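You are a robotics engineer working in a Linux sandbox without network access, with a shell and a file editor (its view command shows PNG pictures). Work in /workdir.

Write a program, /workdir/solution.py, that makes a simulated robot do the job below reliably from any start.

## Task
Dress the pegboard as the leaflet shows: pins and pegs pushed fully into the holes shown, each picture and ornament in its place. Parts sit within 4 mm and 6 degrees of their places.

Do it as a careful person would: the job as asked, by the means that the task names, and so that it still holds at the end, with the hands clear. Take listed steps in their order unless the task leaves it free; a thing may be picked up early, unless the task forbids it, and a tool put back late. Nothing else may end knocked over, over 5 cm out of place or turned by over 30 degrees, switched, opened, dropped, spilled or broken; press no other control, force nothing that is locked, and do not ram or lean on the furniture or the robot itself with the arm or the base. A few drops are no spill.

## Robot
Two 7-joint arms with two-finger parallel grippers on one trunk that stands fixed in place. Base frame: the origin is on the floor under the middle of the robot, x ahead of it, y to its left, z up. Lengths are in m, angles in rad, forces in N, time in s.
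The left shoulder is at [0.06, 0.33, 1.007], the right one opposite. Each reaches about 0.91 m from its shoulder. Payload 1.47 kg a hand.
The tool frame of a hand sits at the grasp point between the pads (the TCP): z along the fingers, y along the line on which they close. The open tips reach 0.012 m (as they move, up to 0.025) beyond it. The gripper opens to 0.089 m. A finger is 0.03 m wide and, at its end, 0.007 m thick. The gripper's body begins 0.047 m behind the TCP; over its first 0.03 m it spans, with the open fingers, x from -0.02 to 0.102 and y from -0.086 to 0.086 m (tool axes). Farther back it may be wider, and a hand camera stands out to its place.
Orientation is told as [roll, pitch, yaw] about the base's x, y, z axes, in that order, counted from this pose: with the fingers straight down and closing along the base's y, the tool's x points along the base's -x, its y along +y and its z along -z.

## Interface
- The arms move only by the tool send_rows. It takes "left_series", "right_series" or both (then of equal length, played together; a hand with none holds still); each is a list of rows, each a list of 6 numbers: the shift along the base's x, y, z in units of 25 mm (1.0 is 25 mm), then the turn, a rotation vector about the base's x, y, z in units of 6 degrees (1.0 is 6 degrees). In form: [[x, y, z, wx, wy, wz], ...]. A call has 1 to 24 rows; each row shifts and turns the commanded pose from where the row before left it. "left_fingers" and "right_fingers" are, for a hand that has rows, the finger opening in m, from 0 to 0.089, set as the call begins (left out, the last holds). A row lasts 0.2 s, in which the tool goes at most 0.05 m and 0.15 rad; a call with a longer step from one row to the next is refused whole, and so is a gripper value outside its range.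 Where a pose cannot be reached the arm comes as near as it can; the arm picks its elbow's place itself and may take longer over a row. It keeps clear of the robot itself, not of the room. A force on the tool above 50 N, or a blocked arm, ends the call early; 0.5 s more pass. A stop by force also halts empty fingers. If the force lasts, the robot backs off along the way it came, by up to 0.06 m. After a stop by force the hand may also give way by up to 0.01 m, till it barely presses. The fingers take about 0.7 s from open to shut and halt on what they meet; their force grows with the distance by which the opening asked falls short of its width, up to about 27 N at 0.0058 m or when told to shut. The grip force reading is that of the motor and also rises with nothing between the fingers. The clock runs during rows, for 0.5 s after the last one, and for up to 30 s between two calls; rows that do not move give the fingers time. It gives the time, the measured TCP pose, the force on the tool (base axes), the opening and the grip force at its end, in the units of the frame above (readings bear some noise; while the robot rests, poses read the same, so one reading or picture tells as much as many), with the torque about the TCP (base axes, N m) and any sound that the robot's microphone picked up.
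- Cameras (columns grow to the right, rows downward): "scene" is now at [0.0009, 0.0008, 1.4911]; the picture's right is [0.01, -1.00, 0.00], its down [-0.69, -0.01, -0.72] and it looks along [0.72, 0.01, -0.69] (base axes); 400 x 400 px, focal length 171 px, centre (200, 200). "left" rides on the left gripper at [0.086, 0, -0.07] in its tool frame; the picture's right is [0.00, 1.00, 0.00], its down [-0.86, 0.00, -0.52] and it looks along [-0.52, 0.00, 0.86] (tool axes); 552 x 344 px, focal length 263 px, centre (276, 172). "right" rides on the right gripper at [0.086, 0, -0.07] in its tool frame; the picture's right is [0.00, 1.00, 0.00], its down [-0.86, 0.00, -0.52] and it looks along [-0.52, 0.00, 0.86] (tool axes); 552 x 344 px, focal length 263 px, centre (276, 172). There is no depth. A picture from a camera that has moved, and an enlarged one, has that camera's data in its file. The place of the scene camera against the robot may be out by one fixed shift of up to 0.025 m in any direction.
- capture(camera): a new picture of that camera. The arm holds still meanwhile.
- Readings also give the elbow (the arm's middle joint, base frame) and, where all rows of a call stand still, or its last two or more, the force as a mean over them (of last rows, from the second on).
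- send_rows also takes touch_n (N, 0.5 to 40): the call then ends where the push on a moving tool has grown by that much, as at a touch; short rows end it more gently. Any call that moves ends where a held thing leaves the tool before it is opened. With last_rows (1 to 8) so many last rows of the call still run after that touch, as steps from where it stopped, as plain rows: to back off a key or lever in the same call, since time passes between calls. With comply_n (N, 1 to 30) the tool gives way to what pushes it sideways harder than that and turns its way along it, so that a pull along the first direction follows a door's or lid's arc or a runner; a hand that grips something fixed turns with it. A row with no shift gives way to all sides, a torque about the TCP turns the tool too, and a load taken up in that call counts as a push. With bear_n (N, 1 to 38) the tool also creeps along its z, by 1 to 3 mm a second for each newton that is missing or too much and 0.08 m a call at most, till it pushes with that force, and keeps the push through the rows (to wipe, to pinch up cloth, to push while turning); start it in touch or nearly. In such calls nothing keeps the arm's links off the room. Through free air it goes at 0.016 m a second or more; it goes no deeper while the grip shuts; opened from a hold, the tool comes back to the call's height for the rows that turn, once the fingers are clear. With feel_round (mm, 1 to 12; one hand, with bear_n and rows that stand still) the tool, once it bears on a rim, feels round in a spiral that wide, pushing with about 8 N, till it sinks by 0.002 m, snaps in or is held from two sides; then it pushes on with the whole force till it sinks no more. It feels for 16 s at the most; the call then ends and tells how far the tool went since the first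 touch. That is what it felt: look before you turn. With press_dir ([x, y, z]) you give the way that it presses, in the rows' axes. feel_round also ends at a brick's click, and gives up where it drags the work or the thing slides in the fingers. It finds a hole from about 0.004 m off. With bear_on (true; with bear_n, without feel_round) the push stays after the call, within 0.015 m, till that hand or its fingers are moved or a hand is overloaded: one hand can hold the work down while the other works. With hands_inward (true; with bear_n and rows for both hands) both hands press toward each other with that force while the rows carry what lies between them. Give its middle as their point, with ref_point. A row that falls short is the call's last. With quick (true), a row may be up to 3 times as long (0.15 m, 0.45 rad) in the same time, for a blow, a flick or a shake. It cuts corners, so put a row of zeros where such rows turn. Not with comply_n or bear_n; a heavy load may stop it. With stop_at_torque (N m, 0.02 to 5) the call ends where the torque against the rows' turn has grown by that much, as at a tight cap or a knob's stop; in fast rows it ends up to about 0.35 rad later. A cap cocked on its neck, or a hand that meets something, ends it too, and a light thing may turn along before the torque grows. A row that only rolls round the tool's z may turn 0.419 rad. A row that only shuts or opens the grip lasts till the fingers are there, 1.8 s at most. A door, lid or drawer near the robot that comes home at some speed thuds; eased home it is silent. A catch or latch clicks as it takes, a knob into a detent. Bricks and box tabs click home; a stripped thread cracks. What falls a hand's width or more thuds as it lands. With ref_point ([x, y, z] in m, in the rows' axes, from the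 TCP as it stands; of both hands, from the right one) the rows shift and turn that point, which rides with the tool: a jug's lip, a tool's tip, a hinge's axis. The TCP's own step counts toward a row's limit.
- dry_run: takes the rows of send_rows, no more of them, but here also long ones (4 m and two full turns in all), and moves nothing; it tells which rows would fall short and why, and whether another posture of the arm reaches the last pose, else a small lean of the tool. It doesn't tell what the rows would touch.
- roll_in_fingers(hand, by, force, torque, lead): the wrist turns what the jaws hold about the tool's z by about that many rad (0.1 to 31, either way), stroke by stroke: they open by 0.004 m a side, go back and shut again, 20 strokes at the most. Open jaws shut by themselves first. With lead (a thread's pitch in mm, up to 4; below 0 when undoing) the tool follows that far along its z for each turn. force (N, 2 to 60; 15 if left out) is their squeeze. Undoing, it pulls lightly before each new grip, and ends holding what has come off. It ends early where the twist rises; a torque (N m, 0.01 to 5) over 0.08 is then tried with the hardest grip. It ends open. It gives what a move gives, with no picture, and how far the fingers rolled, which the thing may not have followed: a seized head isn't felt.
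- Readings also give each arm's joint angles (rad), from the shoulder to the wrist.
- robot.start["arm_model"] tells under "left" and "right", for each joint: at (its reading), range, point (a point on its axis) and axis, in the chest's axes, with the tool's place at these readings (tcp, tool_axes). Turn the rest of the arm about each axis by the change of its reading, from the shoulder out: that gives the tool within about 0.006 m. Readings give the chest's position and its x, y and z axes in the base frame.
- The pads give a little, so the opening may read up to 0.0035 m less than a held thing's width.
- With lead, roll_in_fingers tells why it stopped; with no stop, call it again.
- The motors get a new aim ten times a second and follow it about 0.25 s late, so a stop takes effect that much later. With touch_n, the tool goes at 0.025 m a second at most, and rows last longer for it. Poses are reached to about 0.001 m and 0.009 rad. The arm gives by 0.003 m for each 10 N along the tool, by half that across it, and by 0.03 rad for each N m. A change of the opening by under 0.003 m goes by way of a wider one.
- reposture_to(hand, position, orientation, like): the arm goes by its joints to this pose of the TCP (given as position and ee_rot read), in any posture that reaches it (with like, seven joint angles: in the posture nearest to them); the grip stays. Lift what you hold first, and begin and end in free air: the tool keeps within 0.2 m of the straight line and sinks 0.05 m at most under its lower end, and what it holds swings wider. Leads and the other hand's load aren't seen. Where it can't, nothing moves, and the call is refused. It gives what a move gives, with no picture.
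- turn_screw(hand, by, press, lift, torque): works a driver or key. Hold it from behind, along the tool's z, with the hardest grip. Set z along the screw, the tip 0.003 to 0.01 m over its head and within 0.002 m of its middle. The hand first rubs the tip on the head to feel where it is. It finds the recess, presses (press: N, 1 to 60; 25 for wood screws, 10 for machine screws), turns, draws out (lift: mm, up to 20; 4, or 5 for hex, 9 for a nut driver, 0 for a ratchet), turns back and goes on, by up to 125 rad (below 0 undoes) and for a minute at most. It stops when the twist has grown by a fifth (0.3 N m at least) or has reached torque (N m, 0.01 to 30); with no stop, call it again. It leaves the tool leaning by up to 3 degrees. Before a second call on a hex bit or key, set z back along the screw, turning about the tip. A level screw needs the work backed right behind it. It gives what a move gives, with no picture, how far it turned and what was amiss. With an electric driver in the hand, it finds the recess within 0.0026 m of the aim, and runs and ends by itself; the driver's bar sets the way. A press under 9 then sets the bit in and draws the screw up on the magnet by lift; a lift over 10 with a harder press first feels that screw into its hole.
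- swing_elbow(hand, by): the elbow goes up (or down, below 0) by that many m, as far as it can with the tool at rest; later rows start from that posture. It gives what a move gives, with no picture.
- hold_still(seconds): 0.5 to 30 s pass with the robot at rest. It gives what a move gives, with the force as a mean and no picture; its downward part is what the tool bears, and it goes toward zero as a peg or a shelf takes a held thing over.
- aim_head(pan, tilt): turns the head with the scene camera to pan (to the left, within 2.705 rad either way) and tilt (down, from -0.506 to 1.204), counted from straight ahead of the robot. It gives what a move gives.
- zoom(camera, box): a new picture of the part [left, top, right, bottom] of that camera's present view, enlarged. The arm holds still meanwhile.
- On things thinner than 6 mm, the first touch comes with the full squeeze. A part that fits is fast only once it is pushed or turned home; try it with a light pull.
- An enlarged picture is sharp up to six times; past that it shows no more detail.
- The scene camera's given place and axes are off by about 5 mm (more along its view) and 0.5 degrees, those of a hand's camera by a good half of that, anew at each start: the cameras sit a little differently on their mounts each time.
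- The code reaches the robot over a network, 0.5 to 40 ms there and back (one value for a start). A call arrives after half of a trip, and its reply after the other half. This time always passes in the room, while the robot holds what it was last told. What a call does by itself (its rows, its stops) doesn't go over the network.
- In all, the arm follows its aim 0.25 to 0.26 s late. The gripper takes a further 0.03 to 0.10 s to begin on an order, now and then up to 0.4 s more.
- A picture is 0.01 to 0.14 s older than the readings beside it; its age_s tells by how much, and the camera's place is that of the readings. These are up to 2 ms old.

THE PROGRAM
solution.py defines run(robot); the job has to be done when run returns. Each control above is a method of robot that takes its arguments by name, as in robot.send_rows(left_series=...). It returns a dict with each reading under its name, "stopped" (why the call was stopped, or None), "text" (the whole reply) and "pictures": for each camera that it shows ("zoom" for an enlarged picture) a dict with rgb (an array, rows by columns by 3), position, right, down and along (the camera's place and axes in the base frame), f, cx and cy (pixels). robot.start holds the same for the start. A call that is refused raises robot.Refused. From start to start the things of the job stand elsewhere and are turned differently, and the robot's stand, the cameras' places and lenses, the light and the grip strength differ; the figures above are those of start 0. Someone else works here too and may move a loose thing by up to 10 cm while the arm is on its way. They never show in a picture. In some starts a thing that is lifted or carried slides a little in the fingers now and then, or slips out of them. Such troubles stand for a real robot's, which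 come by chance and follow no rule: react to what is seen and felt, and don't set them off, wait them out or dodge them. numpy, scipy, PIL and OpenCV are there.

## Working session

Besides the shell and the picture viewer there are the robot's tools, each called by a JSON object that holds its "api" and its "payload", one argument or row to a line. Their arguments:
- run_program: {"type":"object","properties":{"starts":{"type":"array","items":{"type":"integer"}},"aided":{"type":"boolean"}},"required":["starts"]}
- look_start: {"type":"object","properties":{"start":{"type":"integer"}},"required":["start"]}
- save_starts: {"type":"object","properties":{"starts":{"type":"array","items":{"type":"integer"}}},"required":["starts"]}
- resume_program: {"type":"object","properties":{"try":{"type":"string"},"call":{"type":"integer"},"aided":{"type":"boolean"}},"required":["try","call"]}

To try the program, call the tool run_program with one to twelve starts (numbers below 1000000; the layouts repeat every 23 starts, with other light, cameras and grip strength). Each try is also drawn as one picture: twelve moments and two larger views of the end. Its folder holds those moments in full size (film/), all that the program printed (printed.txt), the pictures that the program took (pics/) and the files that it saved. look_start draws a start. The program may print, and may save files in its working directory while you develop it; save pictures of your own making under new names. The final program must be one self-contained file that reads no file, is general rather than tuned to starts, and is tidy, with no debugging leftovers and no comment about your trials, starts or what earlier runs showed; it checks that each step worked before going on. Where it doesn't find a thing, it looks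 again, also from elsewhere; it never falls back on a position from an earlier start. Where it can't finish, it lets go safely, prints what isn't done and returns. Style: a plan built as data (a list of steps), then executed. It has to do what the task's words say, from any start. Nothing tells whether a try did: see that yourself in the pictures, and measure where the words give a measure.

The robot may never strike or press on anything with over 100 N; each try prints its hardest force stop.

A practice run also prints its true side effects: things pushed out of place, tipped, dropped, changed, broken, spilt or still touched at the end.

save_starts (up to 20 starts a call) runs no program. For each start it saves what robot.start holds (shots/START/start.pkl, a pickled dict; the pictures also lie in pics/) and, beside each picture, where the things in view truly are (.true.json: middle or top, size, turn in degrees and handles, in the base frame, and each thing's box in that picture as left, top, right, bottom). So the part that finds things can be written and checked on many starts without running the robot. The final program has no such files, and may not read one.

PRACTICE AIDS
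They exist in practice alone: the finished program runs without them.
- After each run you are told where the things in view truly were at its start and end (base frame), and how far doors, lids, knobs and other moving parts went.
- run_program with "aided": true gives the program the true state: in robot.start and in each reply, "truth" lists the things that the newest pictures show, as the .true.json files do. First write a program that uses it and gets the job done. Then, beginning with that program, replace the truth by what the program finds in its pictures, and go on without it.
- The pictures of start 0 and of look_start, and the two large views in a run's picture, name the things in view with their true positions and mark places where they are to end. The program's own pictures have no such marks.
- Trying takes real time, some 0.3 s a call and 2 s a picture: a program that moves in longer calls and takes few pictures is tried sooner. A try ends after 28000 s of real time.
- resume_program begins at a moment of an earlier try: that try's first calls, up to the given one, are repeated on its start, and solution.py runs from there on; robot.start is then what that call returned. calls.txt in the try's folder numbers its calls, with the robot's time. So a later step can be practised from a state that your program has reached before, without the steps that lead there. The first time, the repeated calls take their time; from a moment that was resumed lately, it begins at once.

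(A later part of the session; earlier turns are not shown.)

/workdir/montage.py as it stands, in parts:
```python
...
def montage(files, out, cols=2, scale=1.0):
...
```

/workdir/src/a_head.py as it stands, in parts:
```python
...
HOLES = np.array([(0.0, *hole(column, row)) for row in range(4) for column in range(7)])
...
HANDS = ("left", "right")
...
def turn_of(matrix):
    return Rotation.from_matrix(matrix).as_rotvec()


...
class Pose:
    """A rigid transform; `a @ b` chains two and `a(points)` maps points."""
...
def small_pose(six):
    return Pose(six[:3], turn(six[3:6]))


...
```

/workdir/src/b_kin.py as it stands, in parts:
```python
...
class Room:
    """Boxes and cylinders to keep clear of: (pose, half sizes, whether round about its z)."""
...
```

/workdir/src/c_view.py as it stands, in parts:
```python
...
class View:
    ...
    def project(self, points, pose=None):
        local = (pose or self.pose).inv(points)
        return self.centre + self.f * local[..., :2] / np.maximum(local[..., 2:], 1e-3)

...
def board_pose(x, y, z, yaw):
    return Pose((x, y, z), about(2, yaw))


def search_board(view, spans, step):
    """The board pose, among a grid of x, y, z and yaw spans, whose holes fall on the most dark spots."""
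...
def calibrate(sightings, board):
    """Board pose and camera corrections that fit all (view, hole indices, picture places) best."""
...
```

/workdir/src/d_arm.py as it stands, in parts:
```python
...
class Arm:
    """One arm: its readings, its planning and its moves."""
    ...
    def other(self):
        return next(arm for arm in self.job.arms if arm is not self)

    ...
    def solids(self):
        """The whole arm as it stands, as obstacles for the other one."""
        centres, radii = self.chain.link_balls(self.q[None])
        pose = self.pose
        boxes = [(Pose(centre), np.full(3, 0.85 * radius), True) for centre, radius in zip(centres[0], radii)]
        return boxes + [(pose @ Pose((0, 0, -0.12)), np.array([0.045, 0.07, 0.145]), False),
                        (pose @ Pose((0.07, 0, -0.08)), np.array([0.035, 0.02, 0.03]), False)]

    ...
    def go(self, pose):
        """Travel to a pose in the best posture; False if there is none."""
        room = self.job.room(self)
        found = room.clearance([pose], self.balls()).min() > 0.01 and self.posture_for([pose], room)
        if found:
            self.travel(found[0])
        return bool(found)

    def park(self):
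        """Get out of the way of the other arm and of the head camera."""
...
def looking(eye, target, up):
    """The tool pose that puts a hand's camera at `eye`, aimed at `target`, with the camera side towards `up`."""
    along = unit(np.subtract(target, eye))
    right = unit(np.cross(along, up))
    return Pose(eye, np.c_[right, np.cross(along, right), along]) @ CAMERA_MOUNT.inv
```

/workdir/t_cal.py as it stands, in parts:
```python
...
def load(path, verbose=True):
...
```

```bash
cd /workdir && cat src/a_head.py src/b_kin.py
```

```text
"""Dress the pegboard as the leaflet shows.

The hands calibrate their cameras on the board's holes and survey the table. Then the steps of PLAN are
done in the leaflet's order: each part is measured from close by, picked up, measured again in the fingers,
fitted by feel and checked by sight.
"""
import itertools
from collections import namedtuple
from dataclasses import dataclass, field

import cv2
import numpy as np
from scipy.ndimage import map_coordinates
from scipy.optimize import least_squares
from scipy.spatial.transform import Rotation

# ---------------------------------------------------------------------------------------------- the plan
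# Board frame: the origin is the middle hole of the top row; x goes into the board, y to the left, z up.

Step = namedtuple("Step", "action kind y z")
COLUMN, ROW = 0.065, 0.070


def hole(column, row):
    return (3 - column) * COLUMN, -row * ROW


PLAN = [
    Step("push in", "pin", *hole(6, 2)),
    Step("push in", "pin", *hole(4, 2)),
    Step("push in", "pin", *hole(3, 1)),
    Step("push in", "pin", *hole(2, 0)),
    Step("push in", "pin", *hole(0, 0)),
    Step("hang", "poppy", *hole(6, 2)),
    Step("hang", "boat", *hole(4, 2)),
    Step("hang", "pear", *hole(3, 1)),
    Step("hang", "house", *hole(2, 0)),
    Step("hang", "fern", *hole(0, 0)),
    Step("push in", "peg", *hole(6, 1)),
    Step("push in", "peg", *hole(4, 1)),
    Step("push in", "peg", *hole(2, 3)),
    Step("push in", "peg", *hole(0, 3)),
    Step("lay on", "shelf", *hole(1, 3)),
    Step("lay on", "shelf", *hole(5, 1)),
    Step("stand", "vase", 0.175, -3 * ROW + 0.018),
    Step("stand", "candle", 0.085, -3 * ROW + 0.018),
    Step("stand", "cactus", -0.085, -ROW + 0.018),
    Step("stand", "jar", -0.175, -ROW + 0.018),
]

HOLES = np.array([(0.0, *hole(column, row)) for row in range(4) for column in range(7)])
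HOLE_RADIUS, HOLE_DEPTH = 0.0062, 0.022
TABLE_BELOW_TOP_ROW = 0.310
HANDS = ("left", "right")
X, Y, Z = np.eye(3)


class Setback(Exception):
    """A step did not go as planned and has to be begun again."""


# ---------------------------------------------------------------------------------------------- geometry

def unit(v):
    return v / np.linalg.norm(v, axis=-1, keepdims=True)


def wrap(angle):
    return (angle + np.pi) % (2 * np.pi) - np.pi


def turn(vector):
    return Rotation.from_rotvec(vector).as_matrix()


def turn_of(matrix):
    return Rotation.from_matrix(matrix).as_rotvec()


def about(axis, angle):
    """Rotation matrices about the axis 0, 1 or 2, for one angle or an array of them."""
    angle = np.asarray(angle, float)
    i, j = (axis + 1) % 3, (axis + 2) % 3
    m = np.zeros(angle.shape + (3, 3))
    m[..., axis, axis] = 1
    m[..., i, i] = m[..., j, j] = np.cos(angle)
    m[..., j, i] = np.sin(angle)
    m[..., i, j] = -m[..., j, i]
    return m


class Pose:
    """A rigid transform; `a @ b` chains two and `a(points)` maps points."""

    def __init__(self, p=(0, 0, 0), R=np.eye(3)):
        self.p, self.R = np.array(p, float), np.array(R, float)

    def __matmul__(self, other):
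        return Pose(self(other.p), self.R @ other.R)

    def __call__(self, points):
        return np.asarray(points, float) @ self.R.T + self.p

    @property
    def inv(self):
        return Pose(-self.p @ self.R, self.R.T)

    def shifted(self, by):
        return Pose(self.p + by, self.R)

    def towards(self, other, share):
        return Pose(self.p + share * (other.p - self.p), turn(share * turn_of(other.R @ self.R.T)) @ self.R)

    def gap(self, other):
        """Distance and angle to another pose."""
        return np.linalg.norm(other.p - self.p), np.linalg.norm(turn_of(other.R @ self.R.T))


def small_pose(six):
    return Pose(six[:3], turn(six[3:6]))


FINGERS_DOWN = np.diag([-1.0, 1.0, -1.0])


def from_angles(angles):
    return Rotation.from_euler("xyz", angles).as_matrix() @ FINGERS_DOWN


def to_angles(R):
    m = R @ FINGERS_DOWN
    yaw = np.arctan2(m[1, 0], m[0, 0])
    m = about(2, -yaw) @ m
    return [float(np.arctan2(-m[1, 2], m[1, 1])), float(np.arctan2(-m[2, 0], m[0, 0])), float(yaw)]


# ---------------------------------------------------------------------------------------------- the arms' shape

CAMERA_MOUNT = Pose((0.086, 0, -0.07), np.array([[0, 1, 0], [-0.8566, 0, -0.516], [-0.516, 0, 0.8566]]).T)
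WIDE_OPEN = 0.089


def tip_depth(opening):
    """How far the fingertips reach beyond the TCP; they move on an arc."""
    return np.sqrt(0.055 ** 2 - (opening / 2 - 0.009) ** 2) - 0.0299


def hand_balls(opening):
    """Balls (x, y, z, radius) that cover a hand in its tool frame; the first PAD_BALLS are the pads."""
    tip, half = tip_depth(opening), opening / 2
    knuckle = np.arcsin((half - 0.009) / 0.055) + 0.4
    pads = [(x, half + 0.0035, tip - z, 0.0037) for x in (-0.0115, 0, 0.0115) for z in (0.0035, 0.011)]
    pads += [(x, half + 0.006, tip - 0.021, 0.0065) for x in (-0.009, 0.009)]
    pads += [(x, half + 0.008, tip - 0.032, 0.008) for x in (-0.008, 0.008)]
    links = [(0.006, half + 0.012, tip - 0.046, 0.011), (-0.006, half + 0.012, tip - 0.046, 0.011),
             (0, half + 0.027, tip - 0.061, 0.013),
             (0, 0.035 + 0.044 * np.sin(knuckle), 0.044 * np.cos(knuckle) - 0.091, 0.012),
             (0, 0.034, -0.068, 0.025), (0, 0.024, -0.094, 0.034), (0, 0.045, -0.137, 0.013)]
    body = [(0, 0, -0.068, 0.025), (0, 0, -0.125, 0.044), (0, 0, -0.16, 0.043), (0, 0, -0.195, 0.043),
            (0, 0, -0.232, 0.048), (0.088, 0, -0.072, 0.022), (0.066, 0, -0.088, 0.009), (0.05, 0, -0.1, 0.009)]
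    mirrored = [(x, side * y, z, r) for x, y, z, r in pads + links for side in (1, -1)]
    return np.array(mirrored + body)


PAD_BALLS = 20


class Chain:
    """Forward and closed-form inverse kinematics of one arm."""

    def __init__(self, model, chest):
        points, axes = np.vstack([model["point"], model["tcp"]]), unit(np.array(model["axis"]))
        for j, reading in enumerate(model["at"]):
            back = turn(-reading * axes[j])
            points[j + 1:] = (points[j + 1:] - points[j]) @ back.T + points[j]
            axes[j:] = axes[j:] @ back.T
        self.sign, self.shoulder = np.sign(axes[0, 2]), points[0] + chest
        self.upper, self.fore, self.hand = [(points[b] - points[a]) * (1, 0, 1) for a, b in ((0, 3), (3, 5), (5, 7))]
        self.low, self.high = np.array(model["range"]).T

    def frames(self, q):
        """Elbow, wrist, TCP, forearm axes and tool axes for an array of postures."""
        s = self.sign
        upper = about(2, s * q[:, 0]) @ about(1, q[:, 1]) @ about(2, s * q[:, 2])
        fore = upper @ about(1, q[:, 3])
        cuff = fore @ about(2, s * q[:, 4])
        hand = cuff @ about(1, q[:, 5])
        elbow = self.shoulder + upper @ self.upper
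        wrist = elbow + fore @ self.fore
        return elbow, wrist, wrist + hand @ self.hand, cuff, hand @ about(2, s * q[:, 6] + np.pi)

    def pose(self, q):
        _, _, tcp, _, axes = self.frames(q[None])
        return Pose(tcp[0], axes[0])

    def link_balls(self, q):
        """Centres (postures x balls x 3) and radii of balls that cover the arm's links."""
        elbow, wrist, tcp, cuff, axes = self.frames(q)
        side, along = cuff[:, :, 1], cuff[:, :, 2]
        centres = [wrist + 0.025 * side, wrist - 0.025 * side, (wrist + tcp - 0.22 * axes[:, :, 2]) / 2]
        centres += [wrist - d * along for d in (0.07, 0.14, 0.21, 0.28)]
        centres += [self.shoulder + share * (elbow - self.shoulder) for share in (1, 0.6)]
        return np.stack(centres, 1), np.array([0.052, 0.052, 0.05, 0.075, 0.075, 0.065, 0.065, 0.08, 0.075])

    def postures(self, pose, count=72, margin=0.2):
        """Joint angles that reach a pose, sampled along the last joint."""
        s, q7 = self.sign, np.linspace(self.low[6] + margin, self.high[6] - margin, count)
        hand = pose.R @ about(2, -s * q7 - np.pi)
        reach = pose.p - hand @ self.hand - self.shoulder
        a, b = np.linalg.norm(self.upper), np.linalg.norm(self.fore)
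        bend = ((reach ** 2).sum(1) - a * a - b * b) / (2 * a * b)
        q4 = np.arccos(bend.clip(-1, 1)) + np.arcsin(self.upper[0] / a) - np.arcsin(self.fore[0] / b)
        in_fore, in_hand = about(1, -q4) @ self.upper + self.fore, np.einsum("nij,ni->nj", hand, reach)
        lean = in_fore[:, 2] / np.hypot(in_hand[:, 0], in_hand[:, 2])
        valid, found = (bend < 0.96) & (abs(lean) < 1), []
        for side in (1, -1):
            q6 = np.arctan2(-in_hand[:, 0], in_hand[:, 2]) + side * np.arccos(lean.clip(-1, 1))
            cuff = hand @ about(1, -q6)
            in_cuff = np.einsum("nij,ni->nj", cuff, reach)
            q5 = np.arctan2(in_fore[:, 1], in_fore[:, 0]) - np.arctan2(in_cuff[:, 1], in_cuff[:, 0])
            m = cuff @ about(2, -q5) @ about(1, -q4)
            q1, q3 = np.arctan2(m[:, 1, 2], m[:, 0, 2]), np.arctan2(m[:, 2, 1], -m[:, 2, 0])
            for flip in (0, np.pi):
                q2 = np.arccos(m[:, 2, 2].clip(-1, 1)) * np.cos(flip)
                angles = [wrap(s * q1 + flip), q2, wrap(s * q3 + flip), q4, wrap(s * q5), wrap(q6 - 0.7) + 0.7, q7]
                found.append(np.stack(angles, 1)[valid])
        q = np.concatenate(found)
        return q[self.slack(q) >= margin - 1e-6]

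    def slack(self, q):
        return np.minimum(q - self.low, self.high - q).min(-1)

    def follow(self, q, poses):
        """The postures that least joint motion gives along a list of poses, or None if it fails."""
        trail = []
        for pose in poses:
            for _ in range(12):
                _, _, tcp, _, axes = self.frames(np.vstack([q, q + 1e-5 * np.eye(7)]))
                error = np.r_[pose.p - tcp[0], 0.3 * turn_of(pose.R @ axes[0].T)]
                if np.linalg.norm(error) < 5e-4:
                    break
                spin = axes[1:] @ axes[0].T
                jacobian = np.c_[tcp[1:] - tcp[0], 0.3 * spin[:, (2, 0, 1), (1, 2, 0)]].T / 1e-5
                q = q + jacobian.T @ np.linalg.solve(jacobian @ jacobian.T + 1e-4 * np.eye(6), error)
            else:
                return None
            if self.slack(q) < 0.08:
                return None
            trail.append(q)
        return np.array(trail)


class Room:
    """Boxes and cylinders to keep clear of: (pose, half sizes, whether round about its z)."""

    def __init__(self, solids):
        self.centres = np.array([pose.p for pose, _, _ in solids])
        self.axes = np.array([pose.R for pose, _, _ in solids])
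        self.halves = np.array([half for _, half, _ in solids])
        self.round = np.array([is_round for _, _, is_round in solids])

    def distance(self, points):
        """Signed distance from each point to the nearest solid."""
        flat = points.reshape(-1, 3)
        low, high = flat.min(0) - 0.13, flat.max(0) + 0.13
        nearest = np.full(len(flat), 0.13)
        for centre, axes, half, is_round in zip(self.centres, self.axes, self.halves, self.round):
            extent = abs(axes) @ half
            if (centre + extent < low).any() or (centre - extent > high).any():
                continue
            x, y, z = abs((flat - centre) @ axes).T
            x, y = (np.hypot(x, y) - half[0], -1.0) if is_round else (x - half[0], y - half[1])
            z = z - half[2]
            outside = np.sqrt(np.maximum(x, 0) ** 2 + np.maximum(y, 0) ** 2 + np.maximum(z, 0) ** 2)
            nearest = np.minimum(nearest, outside + np.minimum(np.maximum(np.maximum(x, y), z), 0))
        return nearest.reshape(points.shape[:-1])

    def clearance(self, poses, balls):
        """Clearance of each ball at each of the poses that carry them."""
        axes, places = np.array([pose.R for pose in poses]), np.array([pose.p for pose in poses])
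        return self.distance(np.einsum("nij,bj->nbi", axes, balls[:, :3]) + places[:, None]) - balls[:, 3]
```

```bash
cd /workdir && cat src/c_view.py src/d_arm.py src/x_collect.py
```

```text
# ---------------------------------------------------------------------------------------------- pictures

class View:
    """A picture with its camera's place, which a calibration corrects."""

    def __init__(self, camera, picture, corrections):
        self.camera, self.corrections = camera, corrections
        self.rgb = np.ascontiguousarray(picture["rgb"])
        axes = np.array([picture["right"], picture["down"], picture["along"]], float).T
        self.stated = Pose(picture["position"], Rotation.from_matrix(axes).as_matrix())
        self.f, self.centre = picture["f"], np.array([picture["cx"], picture["cy"]]) - 0.5
        self.size = np.array(self.rgb.shape[1::-1])

    @property
    def pose(self):
        return self.stated @ self.corrections[self.camera]

    def project(self, points, pose=None):
        local = (pose or self.pose).inv(points)
        return self.centre + self.f * local[..., :2] / np.maximum(local[..., 2:], 1e-3)

    def inside(self, pixels, border=2):
        return ((pixels >= border) & (pixels <= self.size - 1 - border)).all(-1)

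    def scale(self, point):
        """Pixels per metre at a point."""
        return self.f / max(self.pose.inv(point)[2], 1e-3)


def sample(image, pixels):
    """Bilinear values of a one-channel image at an array of (column, row) places; 0 outside."""
    return map_coordinates(image, [pixels[..., 1], pixels[..., 0]], order=1, cval=0.0)


# ---------------------------------------------------------------------------------------------- the board

def board_pose(x, y, z, yaw):
    return Pose((x, y, z), about(2, yaw))


def search_board(view, spans, step):
    """The board pose, among a grid of x, y, z and yaw spans, whose holes fall on the most dark spots."""
    radius = HOLE_RADIUS * view.scale(np.mean(spans[:3], axis=1))
    light = np.log(view.rgb[..., 0].astype(np.float32) + 10)
    size = int(5 * radius) | 1
    closed = cv2.morphologyEx(cv2.GaussianBlur(light, (0, 0), 0.3 * radius), cv2.MORPH_CLOSE, np.ones((size, size)))
    spots = cv2.GaussianBlur(light, (0, 0), 2.0 * radius) - cv2.GaussianBlur(light, (0, 0), 0.7 * radius)
    spots = np.clip(spots, -0.1, 0.1) * (closed - light > -0.1)
    xs, ys, zs = [np.arange(low, high + 1e-9, pitch) for (low, high), pitch in zip(spans, (3 * step, step, step))]
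    places = np.stack(np.meshgrid(xs, ys, zs), -1).reshape(-1, 3)
    best = (-np.inf, None)
    for yaw in np.arange(spans[3][0], spans[3][1] + 1e-9, 0.04):
        total = np.zeros(len(places))
        for offset in HOLES @ about(2, yaw).T:
            column, row = np.rint(view.project(places + offset)).astype(int).T
            total += spots[row.clip(0, view.size[1] - 1), column.clip(0, view.size[0] - 1)]
        best = max(best, (total.max(), (*places[total.argmax()], yaw)), key=lambda pair: pair[0])
    return board_pose(*best[1]), best[0] / (0.1 * len(HOLES))


def measure_holes(view, board, play):
    """Indices and picture places of the holes that show a clean rim within `play` of where they should."""
    light = view.rgb[..., :2].astype(np.float32).mean(2)
    angles = np.linspace(0, 2 * np.pi, 24, endpoint=False)
    rays = np.stack([0 * angles, np.cos(angles), np.sin(angles)], 1)
    radii = np.linspace(0.4, 1.7, 40) * HOLE_RADIUS
    offsets = np.linspace(-play, play, 15)
    shifts = np.stack(np.meshgrid([0], offsets, offsets), -1).reshape(-1, 3)
    indices, places = [], []
    for index, centre in enumerate(HOLES):
        if not view.inside(view.project(board(centre + (play + 2 * HOLE_RADIUS) * rays))).all():
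            continue
        inner, outer = [sample(light, view.project(board(centre + shifts[:, None] + share * HOLE_RADIUS * rays)))
                        for share in (0.6, 1.5)]
        centre = centre + shifts[np.argmax(np.sort(outer, 1)[:, 3] - inner.mean(1))]
        for _ in range(2):
            profile = sample(light, view.project(board(centre + rays[:, None] * radii[:, None])))
            wood, dark = profile[:, -6:].mean(1), profile[:, 5:11].mean(1)
            share = ((wood[:, None] - profile) / np.maximum(wood - dark, 1)[:, None]).clip(0, 1)
            rim = radii[8] + (share[:, 8:].sum(1) - 0.5) * (radii[1] - radii[0])
            clean = (dark < 0.8 * wood) & (abs(wood / np.median(wood).clip(1) - 1) < 0.2)
            if clean.sum() < 17:
                break
            terms = np.c_[rays[clean, 1:], np.ones(clean.sum())]
            fit = np.linalg.lstsq(terms, rim[clean], rcond=None)[0]
            centre = centre + (0, *fit[:2])
        else:
            if abs(fit[2] - HOLE_RADIUS) < 0.001 and np.std(terms @ fit - rim[clean]) < 0.0005:
                indices.append(index)
                places.append(view.project(board(centre)))
    return np.array(indices, int), np.reshape(places, (-1, 2))


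def calibrate(sightings, board):
    """Board pose and camera corrections that fit all (view, hole indices, picture places) best."""
    cameras = sorted({view.camera for view, _, _ in sightings})
    spread = np.concatenate([[0.02] * 3 + [0.01] * 3 if camera == "scene" else [0.003] * 3 + [0.006] * 3
                             for camera in cameras])

    def unpack(x):
        return board_pose(*x[:4]), {camera: small_pose(x[4 + 6 * i:]) for i, camera in enumerate(cameras)}

    def misses(x):
        pose, corrections = unpack(x)
        errors = [(view.project(pose(HOLES[indices]), view.stated @ corrections[view.camera]) - places).ravel()
                  / (0.6 if view.camera == "scene" else 0.25) for view, indices, places in sightings]
        return np.concatenate(errors + [x[4:] / spread])

    start = np.r_[board.p, turn_of(board.R)[2], 0 * spread]
    fit = least_squares(misses, start, loss="soft_l1", x_scale=0.001)
    return *unpack(fit.x), np.median(abs(fit.fun))


# ---------------------------------------------------------------------------------------------- moving an arm

class Arm:
    """One arm: its readings, its planning and its moves."""

    def __init__(self, job, side):
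        self.job, self.side = job, side
        start = job.robot.start
        self.chain = Chain(start["arm_model"][side], start["chest position"])
        self.outward = np.sign(self.chain.shoulder[1])
        self.load, self.grip = None, None

    def reading(self, name):
        return np.array(self.job.reply[f"{self.side}_{name}"], float)

    @property
    def pose(self):
        return Pose(self.reading("position"), from_angles(self.reading("ee_rot")))

    @property
    def q(self):
        return self.reading("joint angles")

    @property
    def opening(self):
        return float(self.reading("grip_width"))

    @property
    def other(self):
        return next(arm for arm in self.job.arms if arm is not self)

    def balls(self):
        """The balls of the hand and of what it holds, in the tool frame."""
        balls = hand_balls(self.opening)
        if self.load:
            held = self.load.balls()
            balls = np.vstack([balls, np.c_[self.grip(held[:, :3]), held[:, 3]]])
        return balls

    def solids(self):
        """The whole arm as it stands, as obstacles for the other one."""
        centres, radii = self.chain.link_balls(self.q[None])
        pose = self.pose
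        boxes = [(Pose(centre), np.full(3, 0.85 * radius), True) for centre, radius in zip(centres[0], radii)]
        return boxes + [(pose @ Pose((0, 0, -0.12)), np.array([0.045, 0.07, 0.145]), False),
                        (pose @ Pose((0.07, 0, -0.08)), np.array([0.035, 0.02, 0.03]), False)]

    # -- planning

    def link_clearance(self, q, room):
        centres, radii = self.chain.link_balls(q)
        return (room.distance(centres) - radii).min(1)

    def clearance(self, q, room, balls):
        """Least clearance of the links, the hand and its load, for each posture."""
        _, _, tcp, _, axes = self.chain.frames(q)
        centres = np.einsum("nij,bj->nbi", axes, balls[:, :3]) + tcp[:, None]
        return np.minimum((room.distance(centres) - balls[:, 3]).min(1), self.link_clearance(q, room))

    def strain(self, q):
        """How awkward postures are: near a joint's end or full stretch, with the elbow low or inward."""
        elbow, wrist, _, _, _ = self.chain.frames(q)
        elbow, wrist = elbow - self.chain.shoulder, wrist - self.chain.shoulder
        return (4 * np.maximum(0.5 - self.chain.slack(q), 0) + 2 * np.maximum(1.1 - q[:, 3], 0)
                + 5 * np.maximum(0.15 - elbow[:, 2], 0) + 3 * np.maximum(0.25 - abs(q[:, 1]), 0)
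                + 4 * np.maximum(self.outward * (0.6 * wrist[:, 1] - elbow[:, 1]), 0) + 3 * np.maximum(-q[:, 5], 0))

    def postures(self, pose, room, near=None):
        """Clear postures at a pose and their costs, the cheapest first."""
        q = self.chain.postures(pose)
        if len(q):
            q = q[self.link_clearance(q, room) > 0.012]
        if not len(q):
            return q, np.zeros(0)
        cost = self.strain(q) + 0.15 * np.linalg.norm(q - (self.q if near is None else near), axis=1)
        order = np.argsort(cost)
        return q[order], cost[order]

    def posture_for(self, poses, room, near=None):
        """A posture at the first pose from which straight moves reach the others, and its cost; or None."""
        options, costs = self.postures(poses[0], room, near)
        course = [a.towards(b, share) for a, b in zip(poses, poses[1:]) for share in (0.5, 1.0)]
        for q, cost in list(zip(options, costs))[:24:4]:
            trail = self.chain.follow(q, course) if course else q[None]
            if trail is not None and self.link_clearance(trail, room).min() > 0.012:
                return q, max(cost, self.strain(trail).max())
        return None

    def route(self, goal, room):
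        """Postures to go through so that moves by the joints reach a goal posture clear of everything."""
        start, balls = self.q, self.balls()
        ends = np.array([start, goal])
        end_gaps, end_places = self.clearance(ends, room, balls), self.chain.frames(ends)[2]

        def is_clear(a, b):
            q = np.linspace(a, b, int(abs(b - a).max() / 0.05) + 3)
            tcp = self.chain.frames(q)[2]
            away = np.linalg.norm(tcp[:, None] - end_places, axis=2)
            wanted = np.minimum((end_gaps - 0.003 + 0.15 * away).min(1), 0.03)
            return (self.clearance(q, room, balls) > wanted).all() and self.job.over_table(tcp, end_places)

        if is_clear(start, goal):
            return [goal]
        random = np.random.default_rng(len(self.job.parts))
        for count, spread in [(1, 0.25), (1, 0.5), (2, 0.4), (2, 0.8), (3, 0.8)]:
            shares = (np.arange(count)[:, None] + random.uniform(0, 1, (120, count, 1))) / count
            vias = start + shares * (goal - start) + random.normal(0, spread, (120, count, 7))
            vias = vias.clip(self.chain.low + 0.25, self.chain.high - 0.25)
            routes = [[start, *via, goal] for via in vias if self.clearance(via, room, balls).min() > 0.03]
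            for route in sorted(routes, key=lambda r: np.linalg.norm(np.diff(r, axis=0), axis=1).sum()):
                if all(is_clear(a, b) for a, b in zip(route, route[1:])):
                    return route[1:]
        return None

    # -- moves

    def send(self, rows, opening=None, **options):
        """Play rows given in metres and radians; return why they were stopped, if they were."""
        series = (np.array(rows, float) / ([0.025] * 3 + [np.radians(6)] * 3)).tolist()
        for first in range(0, len(series), 24):
            arguments = {f"{self.side}_series": series[first:first + 24], **options}
            if opening is not None:
                arguments[f"{self.side}_fingers"] = float(np.clip(opening, 0, WIDE_OPEN))
            if self.job.call("send_rows", **arguments)["stopped"]:
                break
        return self.job.reply["stopped"]

    def rows_to(self, goal, stride):
        here = self.pose
        change = np.r_[goal.p - here.p, turn_of(goal.R @ here.R.T)]
        count = int(max(np.linalg.norm(change[:3]) / stride, np.linalg.norm(change[3:]) / 0.1)) + 1
        return [change / count] * count

    def move(self, goal, opening=None, stride=0.025, exact=False):
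        """Go straight to a pose through free air."""
        for _ in range(3):
            if self.send(self.rows_to(goal, stride) + [np.zeros(6)] * 2, opening):
                raise Setback(f"the {self.side} arm was stopped: {self.job.reply['stopped']}")
            distance, angle = self.pose.gap(goal)
            if distance < (0.0004 if exact else 0.003) and angle < (0.005 if exact else 0.02):
                return
        if distance > 0.003 or angle > 0.03:
            raise Setback(f"the {self.side} arm falls short of a pose")

    def fingers(self, opening):
        self.send([np.zeros(6)] * 5, opening)
        return self.opening

    def swing(self, goal, depth=0):
        """Go to a posture by the joints, in smaller legs if the robot refuses."""
        start, pose = self.q, self.chain.pose(goal)
        try:
            reply = self.job.call("reposture_to", hand=self.side, position=pose.p.tolist(),
                                  orientation=to_angles(pose.R), like=goal.tolist())
        except self.job.robot.Refused as refusal:
            if depth == 3:
                raise Setback(f"the {self.side} arm cannot change its posture: {refusal}") from None
            self.swing((start + goal) / 2, depth + 1)
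            self.swing(goal, depth + 1)
            return
        if reply["stopped"]:
            raise Setback(f"the {self.side} arm was stopped: {reply['stopped']}")

    def travel(self, goal):
        """Go to a posture by a route that is clear of everything."""
        route = self.route(goal, self.job.room(self))
        if route is None:
            raise Setback(f"no clear way for the {self.side} arm")
        for posture in route:
            self.swing(posture)

    def go(self, pose):
        """Travel to a pose in the best posture; False if there is none."""
        room = self.job.room(self)
        found = room.clearance([pose], self.balls()).min() > 0.01 and self.posture_for([pose], room)
        if found:
            self.travel(found[0])
        return bool(found)

    def park(self):
        """Get out of the way of the other arm and of the head camera."""
        place = self.chain.shoulder + (0.2, 0.2 * self.outward, 0.1)
        if np.linalg.norm(self.pose.p - place) > 0.02:
            room = self.job.room(self)
            poses = [Pose(place, about(2, yaw) @ FINGERS_DOWN) for yaw in np.arange(8) * np.pi / 4]
            options = [option for pose in poses if (option := self.posture_for([pose], room))]
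            if not options:
                raise Setback(f"the {self.side} arm has no room to wait")
            self.travel(min(options, key=lambda option: option[1])[0])


def looking(eye, target, up):
    """The tool pose that puts a hand's camera at `eye`, aimed at `target`, with the camera side towards `up`."""
    along = unit(np.subtract(target, eye))
    right = unit(np.cross(along, up))
    return Pose(eye, np.c_[right, np.cross(along, right), along]) @ CAMERA_MOUNT.inv


import pickle
class Job:
    def __init__(self, robot):
        self.robot, self.reply = robot, robot.start
        self.arms = [Arm(self, side) for side in HANDS]
        self.corrections = {c: Pose() for c in (*HANDS, 'scene')}
        self.parts = []; self.board = None; self.log = []
    def call(self, name, **arguments):
        self.reply = getattr(self.robot, name)(**arguments)
        return self.reply
    def over_table(self, tcp, ends): return True
    def picture(self, camera, box=None, tag=''):
        r = self.robot.capture(camera=camera) if box is None else self.robot.zoom(camera=camera, box=[float(b) for b in box])
        pic = r['pictures'][camera if box is None else 'zoom']
        self.log.append(dict(cam=camera, tag=tag, pic=pic, read={k: v for k, v in self.reply.items() if k != 'pictures'}, truth=r.get('truth')))
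        return View(camera, pic, self.corrections)
    def room(self, arm):
        b = self.board or board_pose(0.76, 0, 1.05, 0)
        s = [(b @ Pose((0.3, 0, -0.17)), np.array([0.3, 1.5, 0.21]), False), (b @ Pose((0, 0, -0.31)), np.array([0.36, 1.5, 0.1]), False)]
        return Room(s + arm.other.solids())
    def zoom(self, base, points, tag):
        px = base.project(points); lo, hi = px.min(0), px.max(0)
        half = base.size / 2 * np.clip(((hi - lo) / base.size).max(), 1/6, 1)
        c = np.clip((lo + hi) / 2, half, base.size - half)
        return self.picture(base.camera, [*(c - half), *(c + half)], tag)

def run(robot):
    np.set_printoptions(precision=4, suppress=True, linewidth=170)
    j = Job(robot)
    try:
        for a in j.arms: a.park()
        j.call('aim_head', pan=0.0, tilt=0.65); j.call('hold_still', seconds=0.5)
        base = j.picture('scene', tag='base')
        v = j.zoom(base, np.array([[0.8, -0.4, 0.8], [0.8, 0.55, 1.1]]), 'search')
        b, score = search_board(v, [(0.72, 0.95), (-0.2, 0.35), (1.0, 1.1), (-0.08, 0.08)], 0.004)
        print(b.p, score); j.board = b
        j.zoom(base, b([[0, -0.24, -0.25], [0, 0.24, 0.04]]), 'board')
        for y in (-0.42, 0.02, 0.46):
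            j.zoom(base, b([[-0.35, y - 0.25, -0.31], [-0.35, y + 0.25, -0.31], [0, y, -0.25]]), 'table')
        for a in j.arms:
            o = a.outward
            for eye, at, up in [((-0.32, 0.08*o, -0.06), (0, 0.02*o, -0.08), -Z), ((-0.24, 0.2*o, -0.06), (0, 0.0, -0.1), o*Y),
                                ((-0.24, 0.04*o, 0.03), (0, 0.08*o, -0.07), Z), ((-0.2, 0.12*o, -0.05), (0, 0.12*o, -0.1), -o*Y)]:
                if a.go(looking(b(eye), b(at), up)):
                    j.call('hold_still', seconds=0.5); j.picture(a.side, tag='board')
                else: print('no', a.side, eye)
            for y in (0.12, 0.42):
                if a.go(looking(b((-0.27, y*o, 0.02)), b((-0.17, y*o, -0.31)), -X)):
                    j.call('hold_still', seconds=0.5); j.picture(a.side, tag='table')
                else: print('no', a.side, y)
            a.park()
    finally:
        pickle.dump(j.log, open('log.pkl', 'wb'))
```

```bash
cd /workdir && cat t_cal.py t_cal3.py montage.py; ls v shots/0 shots/0/pics runs/010_start2 runs/010_start2/pics; cat runs/010_start2/calls.txt | head -60
```

```text
from lib0 import *
import pickle,time,sys
np.set_printoptions(precision=4, suppress=True, linewidth=170)
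def load(path, verbose=True):
    L=pickle.load(open(path,'rb')); cor={c:Pose() for c in ('left','right','scene')}
    V=[(l['tag'],View(l['cam'],l['pic'],cor)) for l in L]
    v=[v for t,v in V if t=='search'][0]
    b,sc=search_board(v, [(0.72, 0.95), (-0.2, 0.35), (1.0, 1.1), (-0.08, 0.08)], 0.004)
    B=[v for t,v in V if t=='board']; S=[]
    bs,_=search_board(B[0],[(c-0.024,c+0.024) for c in b.p]+[(0,0)],0.002)
    S.append((B[0],*measure_holes(B[0],bs,0.006)))
    bh,sc=search_board(B[1],[(c-0.04,c+0.04) for c in b.p]+[(-0.04,0.04)],0.002)
    for v in B[1:]:
        bv,_=search_board(v,[(c-0.012,c+0.012) for c in bh.p]+[(0,0)],0.002)
        S.append((v,*measure_holes(v,bv,0.005)))
    b,c,e=calibrate(S,bh); cor.update(c)
    if verbose:
        print(path,[len(s[1]) for s in S],b.p,turn_of(b.R)[2].round(4),round(e,2))
        for k in c: print('  ',k,c[k].p,turn_of(c[k].R))
        print('   rms',[np.sqrt(np.mean((v.project(b(HOLES[i]))-p)**2)).round(2) for v,i,p in S if len(i)])
    return L,V,b
if __name__=='__main__':
    from montage import montage
    for s in (2,9):
        L,V,b=load(f'runs/010_start{s}/log.pkl')
    montage([v.rgb[:,:,::-1] for t,v in V if t=='table'],'v/a.png',3)
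from t_cal import *
L=pickle.load(open('runs/011_start9/log.pkl','rb')); cor={c:Pose() for c in ('left','right','scene')}
b=board_pose(0.806,0.23,1.046,0); st=pickle.load(open('shots/9/start.pkl','rb'))
for h in HANDS:
    S=[]; ch=Chain(st['arm_model'][h],st['chest position'])
    for l in L:
        if l['tag']=='board' and l['cam']==h:
            v=View(h,l['pic'],cor); bv,_=search_board(v,[(c-0.009,c+0.009) for c in b.p]+[(0,0)],0.002); i,p=measure_holes(v,bv,0.004)
            if len(i)>5: S.append((v,i,p,Pose(l['read'][h+'_position'],from_angles(l['read'][h+'_ee_rot'])),np.array(l['read'][h+'_joint angles'])))
    print(h,[len(s[1]) for s in S])
    def fit(name,n,model):
        def f(x):
            bb=b@small_pose(np.r_[x[:3],0,0,x[3]])
            return np.concatenate([(v.project(bb(HOLES[i]),model(x[10:],v,t,q)@small_pose(x[4:10]))-p).ravel() for v,i,p,t,q in S]+[x[10:]*20])
        r=least_squares(f,np.zeros(10+n),x_scale=1e-3); print(' ',name,np.sqrt(np.mean(r.fun**2)).round(3),(r.x*1000).round(1))
    fit('stated',0,lambda x,v,t,q:v.stated)
    fit('reading',0,lambda x,v,t,q:t@CAMERA_MOUNT)
    fit('fk',0,lambda x,v,t,q:ch.pose(q)@CAMERA_MOUNT)
    fit('stated+rot',3,lambda x,v,t,q:Pose(v.stated.p,turn(x)@v.stated.R))
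    fit('stated+world',3,lambda x,v,t,q:Pose((0,0,0),turn(x))@v.stated)
    fit('reading+rot',3,lambda x,v,t,q:Pose(t.p,turn(x)@t.R)@CAMERA_MOUNT)
    fit('stated+dq',7,lambda x,v,t,q:ch.pose(q+x)@ch.pose(q).inv@v.stated)
    fit('reading+dq',7,lambda x,v,t,q:ch.pose(q+x)@ch.pose(q).inv@t@CAMERA_MOUNT)
    fit('fk+dq',7,lambda x,v,t,q:ch.pose(q+x)@CAMERA_MOUNT)
    for v,i,p,t,q in S:
        c=t@CAMERA_MOUNT; e=ch.pose(q)
        print('    ',((v.stated.p-c.p)*1000).round(1),(turn_of(v.stated.R@c.R.T)*1000).round(1),'fk',((e.p-t.p)*1000).round(1),(turn_of(e.R@t.R.T)*1000).round(1)) if h=='left' else None
import sys, cv2, numpy as np
def montage(files, out, cols=2, scale=1.0):
    ims=[cv2.imread(f) if isinstance(f,str) else f for f in files]
    if scale!=1: ims=[cv2.resize(i,None,fx=scale,fy=scale,interpolation=cv2.INTER_CUBIC if scale>1 else cv2.INTER_AREA) for i in ims]
    h=max(i.shape[0] for i in ims); w=max(i.shape[1] for i in ims)
    rows=(len(ims)+cols-1)//cols
    M=np.zeros((rows*h,cols*w,3),np.uint8)
    for k,i in enumerate(ims):
        M[(k//cols)*h:(k//cols)*h+i.shape[0],(k%cols)*w:(k%cols)*w+i.shape[1]]=i
    cv2.imwrite(out,M)
if __name__=='__main__':
    montage(sys.argv[4:],sys.argv[1],int(sys.argv[2]),float(sys.argv[3]))
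runs/010_start2:
calls.txt
film
film.png
log.pkl
pics
printed.txt
solution.py

runs/010_start2/pics:
000_left.json
000_left.png
000_right.json
000_right.png
000_scene.json
000_scene.png
006_scene.json
006_scene.png
007_zoom.json
007_zoom.png
008_zoom.json
008_zoom.png
009_zoom.json
009_zoom.png
010_zoom.json
010_zoom.png
011_zoom.json
011_zoom.png
014_left.json
014_left.png
018_left.json
018_left.png
022_left.json
022_left.png
027_left.json
027_left.png
031_left.json
031_left.png
034_left.json
034_left.png
039_right.json
039_right.png
043_right.json
043_right.png
047_right.json
047_right.png
052_right.json
052_right.png
056_right.json
056_right.png
061_right.json
061_right.png

shots/0:
pics
start.pkl

shots/0/pics:
000_left.json
000_left.png
000_left.true.json
000_right.json
000_right.png
000_right.true.json
000_scene.json
000_scene.png
000_scene.true.json

v:
a.png
b.png
c.png
front.png
steps.png
1 1.8 s reposture_to
2 3.2 s reposture_to
3 4.3 s aim_head
4 5.3 s hold_still
5 5.3 s capture
6 5.4 s zoom
7 6.2 s zoom
8 6.2 s zoom
9 6.2 s zoom
10 6.3 s zoom
11 9.2 s reposture_to
12 10.3 s hold_still
13 10.3 s capture
14 11.9 s reposture_to
15 13.0 s hold_still
16 13.0 s capture
17 19.3 s reposture_to
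18 20.3 s hold_still
19 20.3 s capture
20 23.2 s reposture_to
21 27.1 s reposture_to
22 28.2 s hold_still
23 28.2 s capture
24 34.3 s reposture_to
25 35.3 s hold_still
26 35.4 s capture
27 38.2 s reposture_to
28 39.2 s hold_still
29 39.2 s capture
30 42.5 s reposture_to
31 44.9 s reposture_to
32 45.9 s hold_still
33 46.0 s capture
34 47.9 s reposture_to
35 48.9 s hold_still
36 49.0 s capture
37 55.1 s reposture_to
38 56.1 s hold_still
39 56.1 s capture
40 59.1 s reposture_to
41 63.0 s reposture_to
42 64.0 s hold_still
43 64.0 s capture
44 70.0 s reposture_to
45 71.0 s hold_still
46 71.1 s capture
47 75.5 s reposture_to
48 78.3 s reposture_to
49 79.3 s hold_still
50 79.3 s capture
51 82.0 s reposture_to
```

View /workdir/start0/pics/000_scene.png

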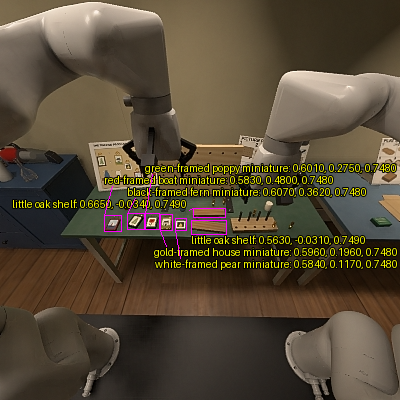

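```bash
cd /workdir && cat > t_m.py <<'E'
import pickle, numpy as np, cv2
from montage import montage
L=pickle.load(open('runs/010_start2/log.pkl','rb'))
for l in L: print(l['cam'],l['tag'],np.array(l['pic']['rgb']).shape, round(l['pic']['f']))
montage([np.ascontiguousarray(l['pic']['rgb'])[:,:,::-1] for l in L if l['tag']=='table' and l['cam']=='scene'],'v/a.png',3)
montage([np.ascontiguousarray(l['pic']['rgb'])[:,:,::-1] for l in L if l['tag']=='table' and l['cam']!='scene'],'v/b.png',2)
E
python t_m.py; cat shots/2/pics/000_scene.true.json | head -60
```

```text
scene base (400, 400, 3) 204
scene search (400, 400, 3) 397
scene board (400, 400, 3) 809
scene table (400, 400, 3) 639
scene table (400, 400, 3) 639
scene table (400, 400, 3) 639
left board (344, 552, 3) 263
left board (344, 552, 3) 263
left board (344, 552, 3) 263
left board (344, 552, 3) 263
left table (344, 552, 3) 263
left table (344, 552, 3) 263
right board (344, 552, 3) 263
right board (344, 552, 3) 263
right board (344, 552, 3) 263
right board (344, 552, 3) 263
right table (344, 552, 3) 263
right table (344, 552, 3) 263
{"time_s": 0.0, "things": [{"name": "black shelf peg", "centre": [0.592, -0.298, 0.794], "size": [0.012, 0.012, 0.084], "yaw": -87.0, "tilt": 0, "foot_top_z": [0.752, 0.836], "box": [261, 214, 267, 226]}, {"name": "black shelf peg", "centre": [0.595, -0.346, 0.794], "size": [0.012, 0.012, 0.084], "yaw": -87.0, "tilt": 0, "foot_top_z": [0.752, 0.836], "box": [271, 213, 278, 226]}, {"name": "black shelf peg", "centre": [0.597, -0.394, 0.794], "size": [0.012, 0.012, 0.084], "yaw": -87.0, "tilt": 0, "foot_top_z": [0.752, 0.836], "box": [282, 213, 289, 225]}, {"name": "black shelf peg", "centre": [0.6, -0.441, 0.794], "size": [0.012, 0.012, 0.084], "yaw": -87.0, "tilt": 0, "foot_top_z": [0.752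, 0.836], "box": [292, 212, 300, 224]}, {"name": "little oak shelf", "centre": [0.579, -0.147, 0.749], "size": [0.18, 0.056, 0.018], "yaw": -88.0, "tilt": 0, "foot_top_z": [0.74, 0.758], "box": [208, 224, 250, 238]}, {"name": "little oak shelf", "centre": [0.662, -0.138, 0.749], "size": [0.18, 0.056, 0.018], "yaw": -86.0, "tilt": 0, "foot_top_z": [0.74, 0.758], "box": [205, 210, 245, 224]}, {"name": "brass picture pin", "centre": [0.727, -0.199, 0.766], "size": [0.016, 0.016, 0.053], "yaw": -90.0, "tilt": 0, "foot_top_z": [0.74, 0.793]}, {"name": "black-framed fern miniature", "centre": [0.603, 0.26, 0.748], "size": [0.058, 0.016, 0.104], "yaw": -95.0, "tilt": 90, "foot_top_z": [0.74, 0.756], "box": [129, 220, 147, 239]}, {"name": "brass picture pin", "centre": [0.561, -0.513, 0.766], "size": [0.016, 0.016, 0.053], "yaw": -174.0, "tilt": 0, "foot_top_z": [0.74, 0.793], "box": [309, 225, 317, 235]}, {"name": "gold-framed house miniature", "centre": [0.581, 0.099, 0.748], "size": [0.058, 0.016, 0.104], "yaw": -87.0, "tilt": 90, "foot_top_z": [0.74, 0.756], "box": [167, 222, 181, 242]}, {"name": "brass picture pin", "centre": [0.663, -0.314, 0.748], "size": [0.016, 0.016, 0.053], "yaw": -1.0, "tilt": 92, "foot_top_z": [0.736, 0.76]}, {"name": "white-framed pear miniature", "centre": [0.576, 0.02, 0.748], "size": [0.05, 0.016, 0.078], "yaw": -92.0, "tilt": 90, "foot_top_z": [0.74, 0.756], "box": [185, 225, 197, 240]}, {"name": "brass picture pin", "centre": [0.761, -0.314, 0.748], "size": [0.016, 0.016, 0.053], "yaw": -179.0, "tilt": 92, "foot_top_z": [0.736, 0.76]}, {"name": "red-framed boat miniature", "centre": [0.598, 0.359, 0.748], "size": [0.058, 0.016, 0.104], "yaw": -108.0, "tilt": 90, "foot_top_z": [0.74, 0.756], "box": [104, 221, 125, 241]}, {"name": "brass picture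 pin", "centre": [0.65, -0.328, 0.766], "size": [0.016, 0.016, 0.053], "yaw": 112.0, "tilt": 0, "foot_top_z": [0.74, 0.793]}, {"name": "green-framed poppy miniature", "centre": [0.601, 0.175, 0.748], "size": [0.058, 0.016, 0.104], "yaw": -90.0, "tilt": 90, "foot_top_z": [0.74, 0.756], "box": [149, 220, 165, 239]}]}
```

View /workdir/v/a.png

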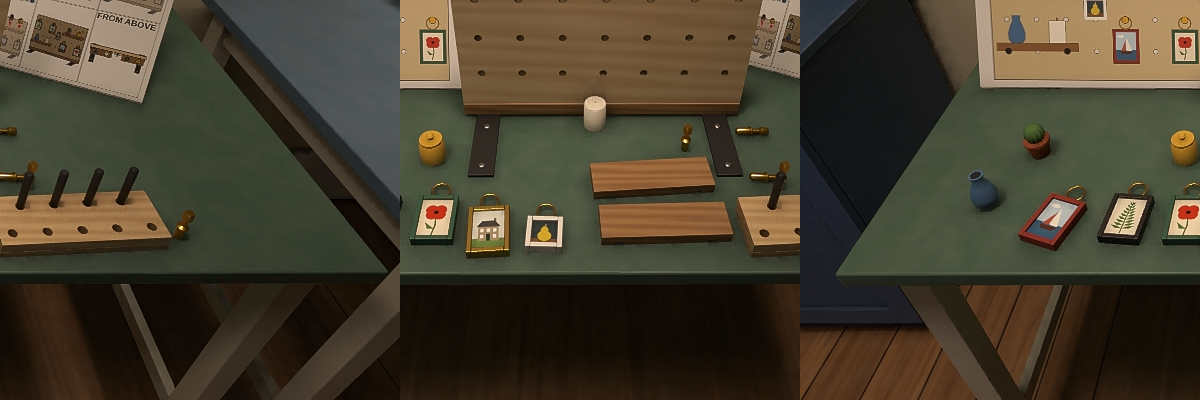

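View /workdir/v/b.png

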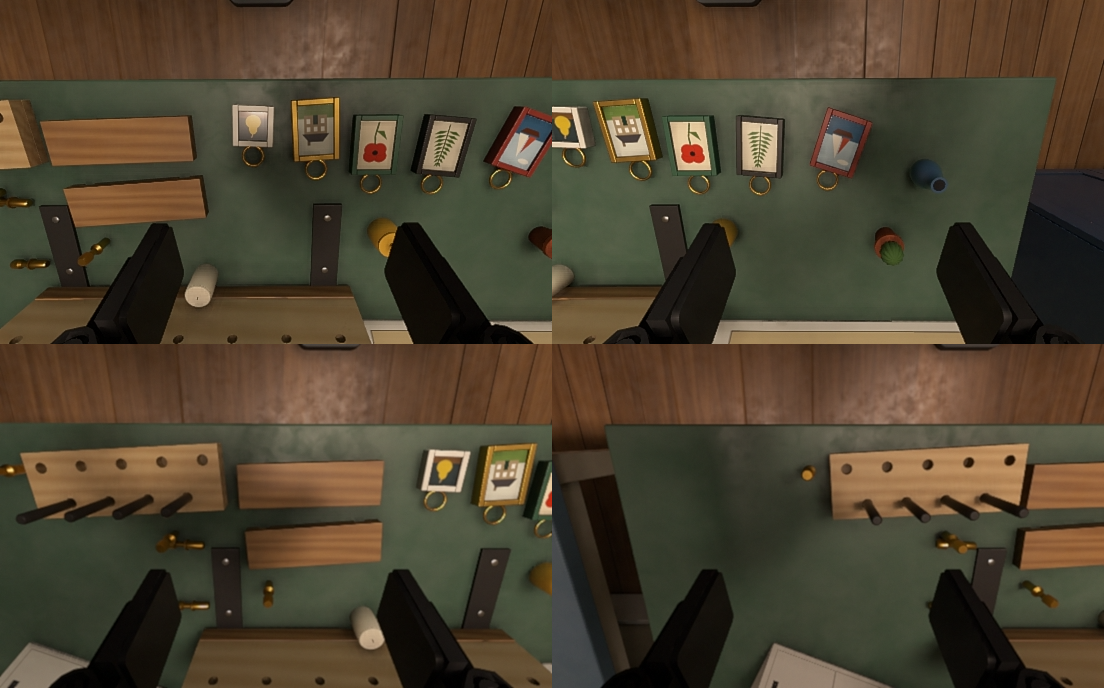

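```bash
cd /workdir && python - <<'E'
import re
s=open('src/a_head.py').read().replace('TABLE_BELOW_TOP_ROW = 0.310','TABLE_BELOW_TOP_ROW = 0.305')
open('src/a_head.py','w').write(s)
s=open('src/c_view.py').read()
old=s[s.index('class View:'):s.index('    def project(')]
new='''def stated_pose(picture):
    axes = np.array([picture["right"], picture["down"], picture["along"]], float).T
    return Pose(picture["position"], Rotation.from_matrix(axes).as_matrix())


class View:
    """A picture with its camera's place: what carries the camera, and how the camera sits on it."""

    def __init__(self, camera, picture, carrier, mounts):
        self.camera, self.carrier, self.mounts = camera, carrier, mounts
        self.rgb = np.ascontiguousarray(picture["rgb"])
        self.f, self.centre = picture["f"], np.array([picture["cx"], picture["cy"]]) - 0.5
        self.size = np.array(self.rgb.shape[1::-1])

    @property
    def pose(self):
        return self.carrier @ self.mounts[self.camera]

'''
s=s.replace(old,new)
old=s[s.index('def calibrate('):]
new='''def calibrate(sightings, board, mounts):
    """Board pose and camera mounts that fit all (view, hole indices, picture places) best."""
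    spread = np.concatenate([[0.02] * 3 + [0.01] * 3 if camera == "scene" else [0.003] * 3 + [0.006] * 3
                             for camera in mounts])

    def unpack(x):
        return board_pose(*x[:4]), {camera: mount @ small_pose(x[4 + 6 * i:])
                                    for i, (camera, mount) in enumerate(mounts.items())}

    def misses(x):
        pose, moved = unpack(x)
        errors = [(view.project(pose(HOLES[indices]), view.carrier @ moved[view.camera]) - places).ravel()
                  / (0.6 if view.camera == "scene" else 0.25) for view, indices, places in sightings]
        return np.concatenate(errors + [x[4:] / spread])

    start = np.r_[board.p, turn_of(board.R)[2], 0 * spread]
    fit = least_squares(misses, start, loss="soft_l1", x_scale=0.001)
    return *unpack(fit.x), np.median(abs(fit.fun))


'''
s=s.replace(old,new)
open('src/c_view.py','w').write(s)
E
cat > src/x_collect.py <<'E'
import pickle
class Job:
    def __init__(self, robot):
        self.robot, self.reply = robot, robot.start
        self.arms = [Arm(self, side) for side in HANDS]
        self.mounts = {a.side: a.pose.inv @ stated_pose(robot.start['pictures'][a.side]) for a in self.arms}
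        self.mounts['scene'] = Pose()
        self.parts = []; self.board = None; self.log = []
    def call(self, name, **arguments):
        self.reply = getattr(self.robot, name)(**arguments)
        return self.reply
    def over_table(self, tcp, ends): return True
    def picture(self, camera, box=None, tag=''):
        r = self.robot.capture(camera=camera) if box is None else self.robot.zoom(camera=camera, box=[float(b) for b in box])
        pic = r['pictures'][camera if box is None else 'zoom']
        carrier = stated_pose(pic) if camera == 'scene' else self.arms[HANDS.index(camera)].pose
        self.log.append(dict(cam=camera, tag=tag, pic=pic, carrier=(carrier.p, carrier.R), read={k: v for k, v in self.reply.items() if k != 'pictures'}, truth=r.get('truth')))
        return View(camera, pic, carrier, self.mounts)
    def room(self, arm):
        b = self.board or board_pose(0.76, 0, 1.05, 0)
        s = [(b @ Pose((0.3, 0, -0.17)), np.array([0.3, 1.5, 0.21]), False), (b @ Pose((0, 0, -0.31)), np.array([0.36, 1.5, 0.1]), False)]
        return Room(s + arm.other.solids())
    def zoom(self, base, points, tag):
        px = base.project(points); lo, hi = px.min(0), px.max(0)
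        half = base.size / 2 * np.clip(((hi - lo) / base.size).max(), 1/6, 1)
        c = np.clip((lo + hi) / 2, half, base.size - half)
        return self.picture(base.camera, [*(c - half), *(c + half)], tag)

def run(robot):
    np.set_printoptions(precision=4, suppress=True, linewidth=170)
    j = Job(robot)
    try:
        for a in j.arms: a.park()
        j.call('aim_head', pan=0.0, tilt=0.65); j.call('hold_still', seconds=0.5)
        base = j.picture('scene', tag='base')
        v = j.zoom(base, np.array([[0.8, -0.4, 0.8], [0.8, 0.55, 1.1]]), 'search')
        b, score = search_board(v, [(0.72, 0.95), (-0.2, 0.35), (1.0, 1.1), (-0.08, 0.08)], 0.004)
        j.board = b
        j.zoom(base, b([[0, -0.24, -0.25], [0, 0.24, 0.04]]), 'board')
        for y in (-0.48, -0.16, 0.16, 0.48):
            j.zoom(base, b([[-0.33, y - 0.17, -0.305], [-0.33, y + 0.17, -0.305], [0, y - 0.17, -0.25], [0, y + 0.17, -0.25]]), 'table')
        for a in j.arms:
            o = a.outward
            for eye, at, up in [((-0.32, 0.08*o, -0.06), (0, 0.02*o, -0.08), -Z), ((-0.22, 0.2*o, -0.06), (0, 0.0, -0.1), o*Y),
                                ((-0.22, 0.04*o, 0.03), (0, 0.08*o, -0.07), Z), ((-0.17, 0.10*o, -0.05), (0, 0.10*o, -0.1), -o*Y)]:
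                if a.go(looking(b(eye), b(at), up)):
                    j.call('hold_still', seconds=0.5); j.picture(a.side, tag='board')
                else: print('no', a.side, eye)
            for y in (0.14, 0.42):
                if a.go(looking(b((-0.10, y*o, 0.07)), b((-0.20, y*o, -0.305)), X)):
                    j.call('hold_still', seconds=0.5); j.picture(a.side, tag='top')
                else: print('no top', a.side, y)
            for y in (0.42, 0.14):
                if a.go(looking(b((-0.25, y*o, 0.04)), b((-0.10, y*o, -0.305)), -X)):
                    j.call('hold_still', seconds=0.5); j.picture(a.side, tag='top2')
                else: print('no top2', a.side, y)
            a.park()
    finally:
        pickle.dump(dict(log=j.log, mounts={k: (m.p, m.R) for k, m in j.mounts.items()}), open('log.pkl', 'wb'))
E
cat src/a_head.py src/b_kin.py src/c_view.py src/d_arm.py > lib0.py; cat lib0.py src/x_collect.py > solution.py; python -c "import solution"
```

```text
(no output)
```

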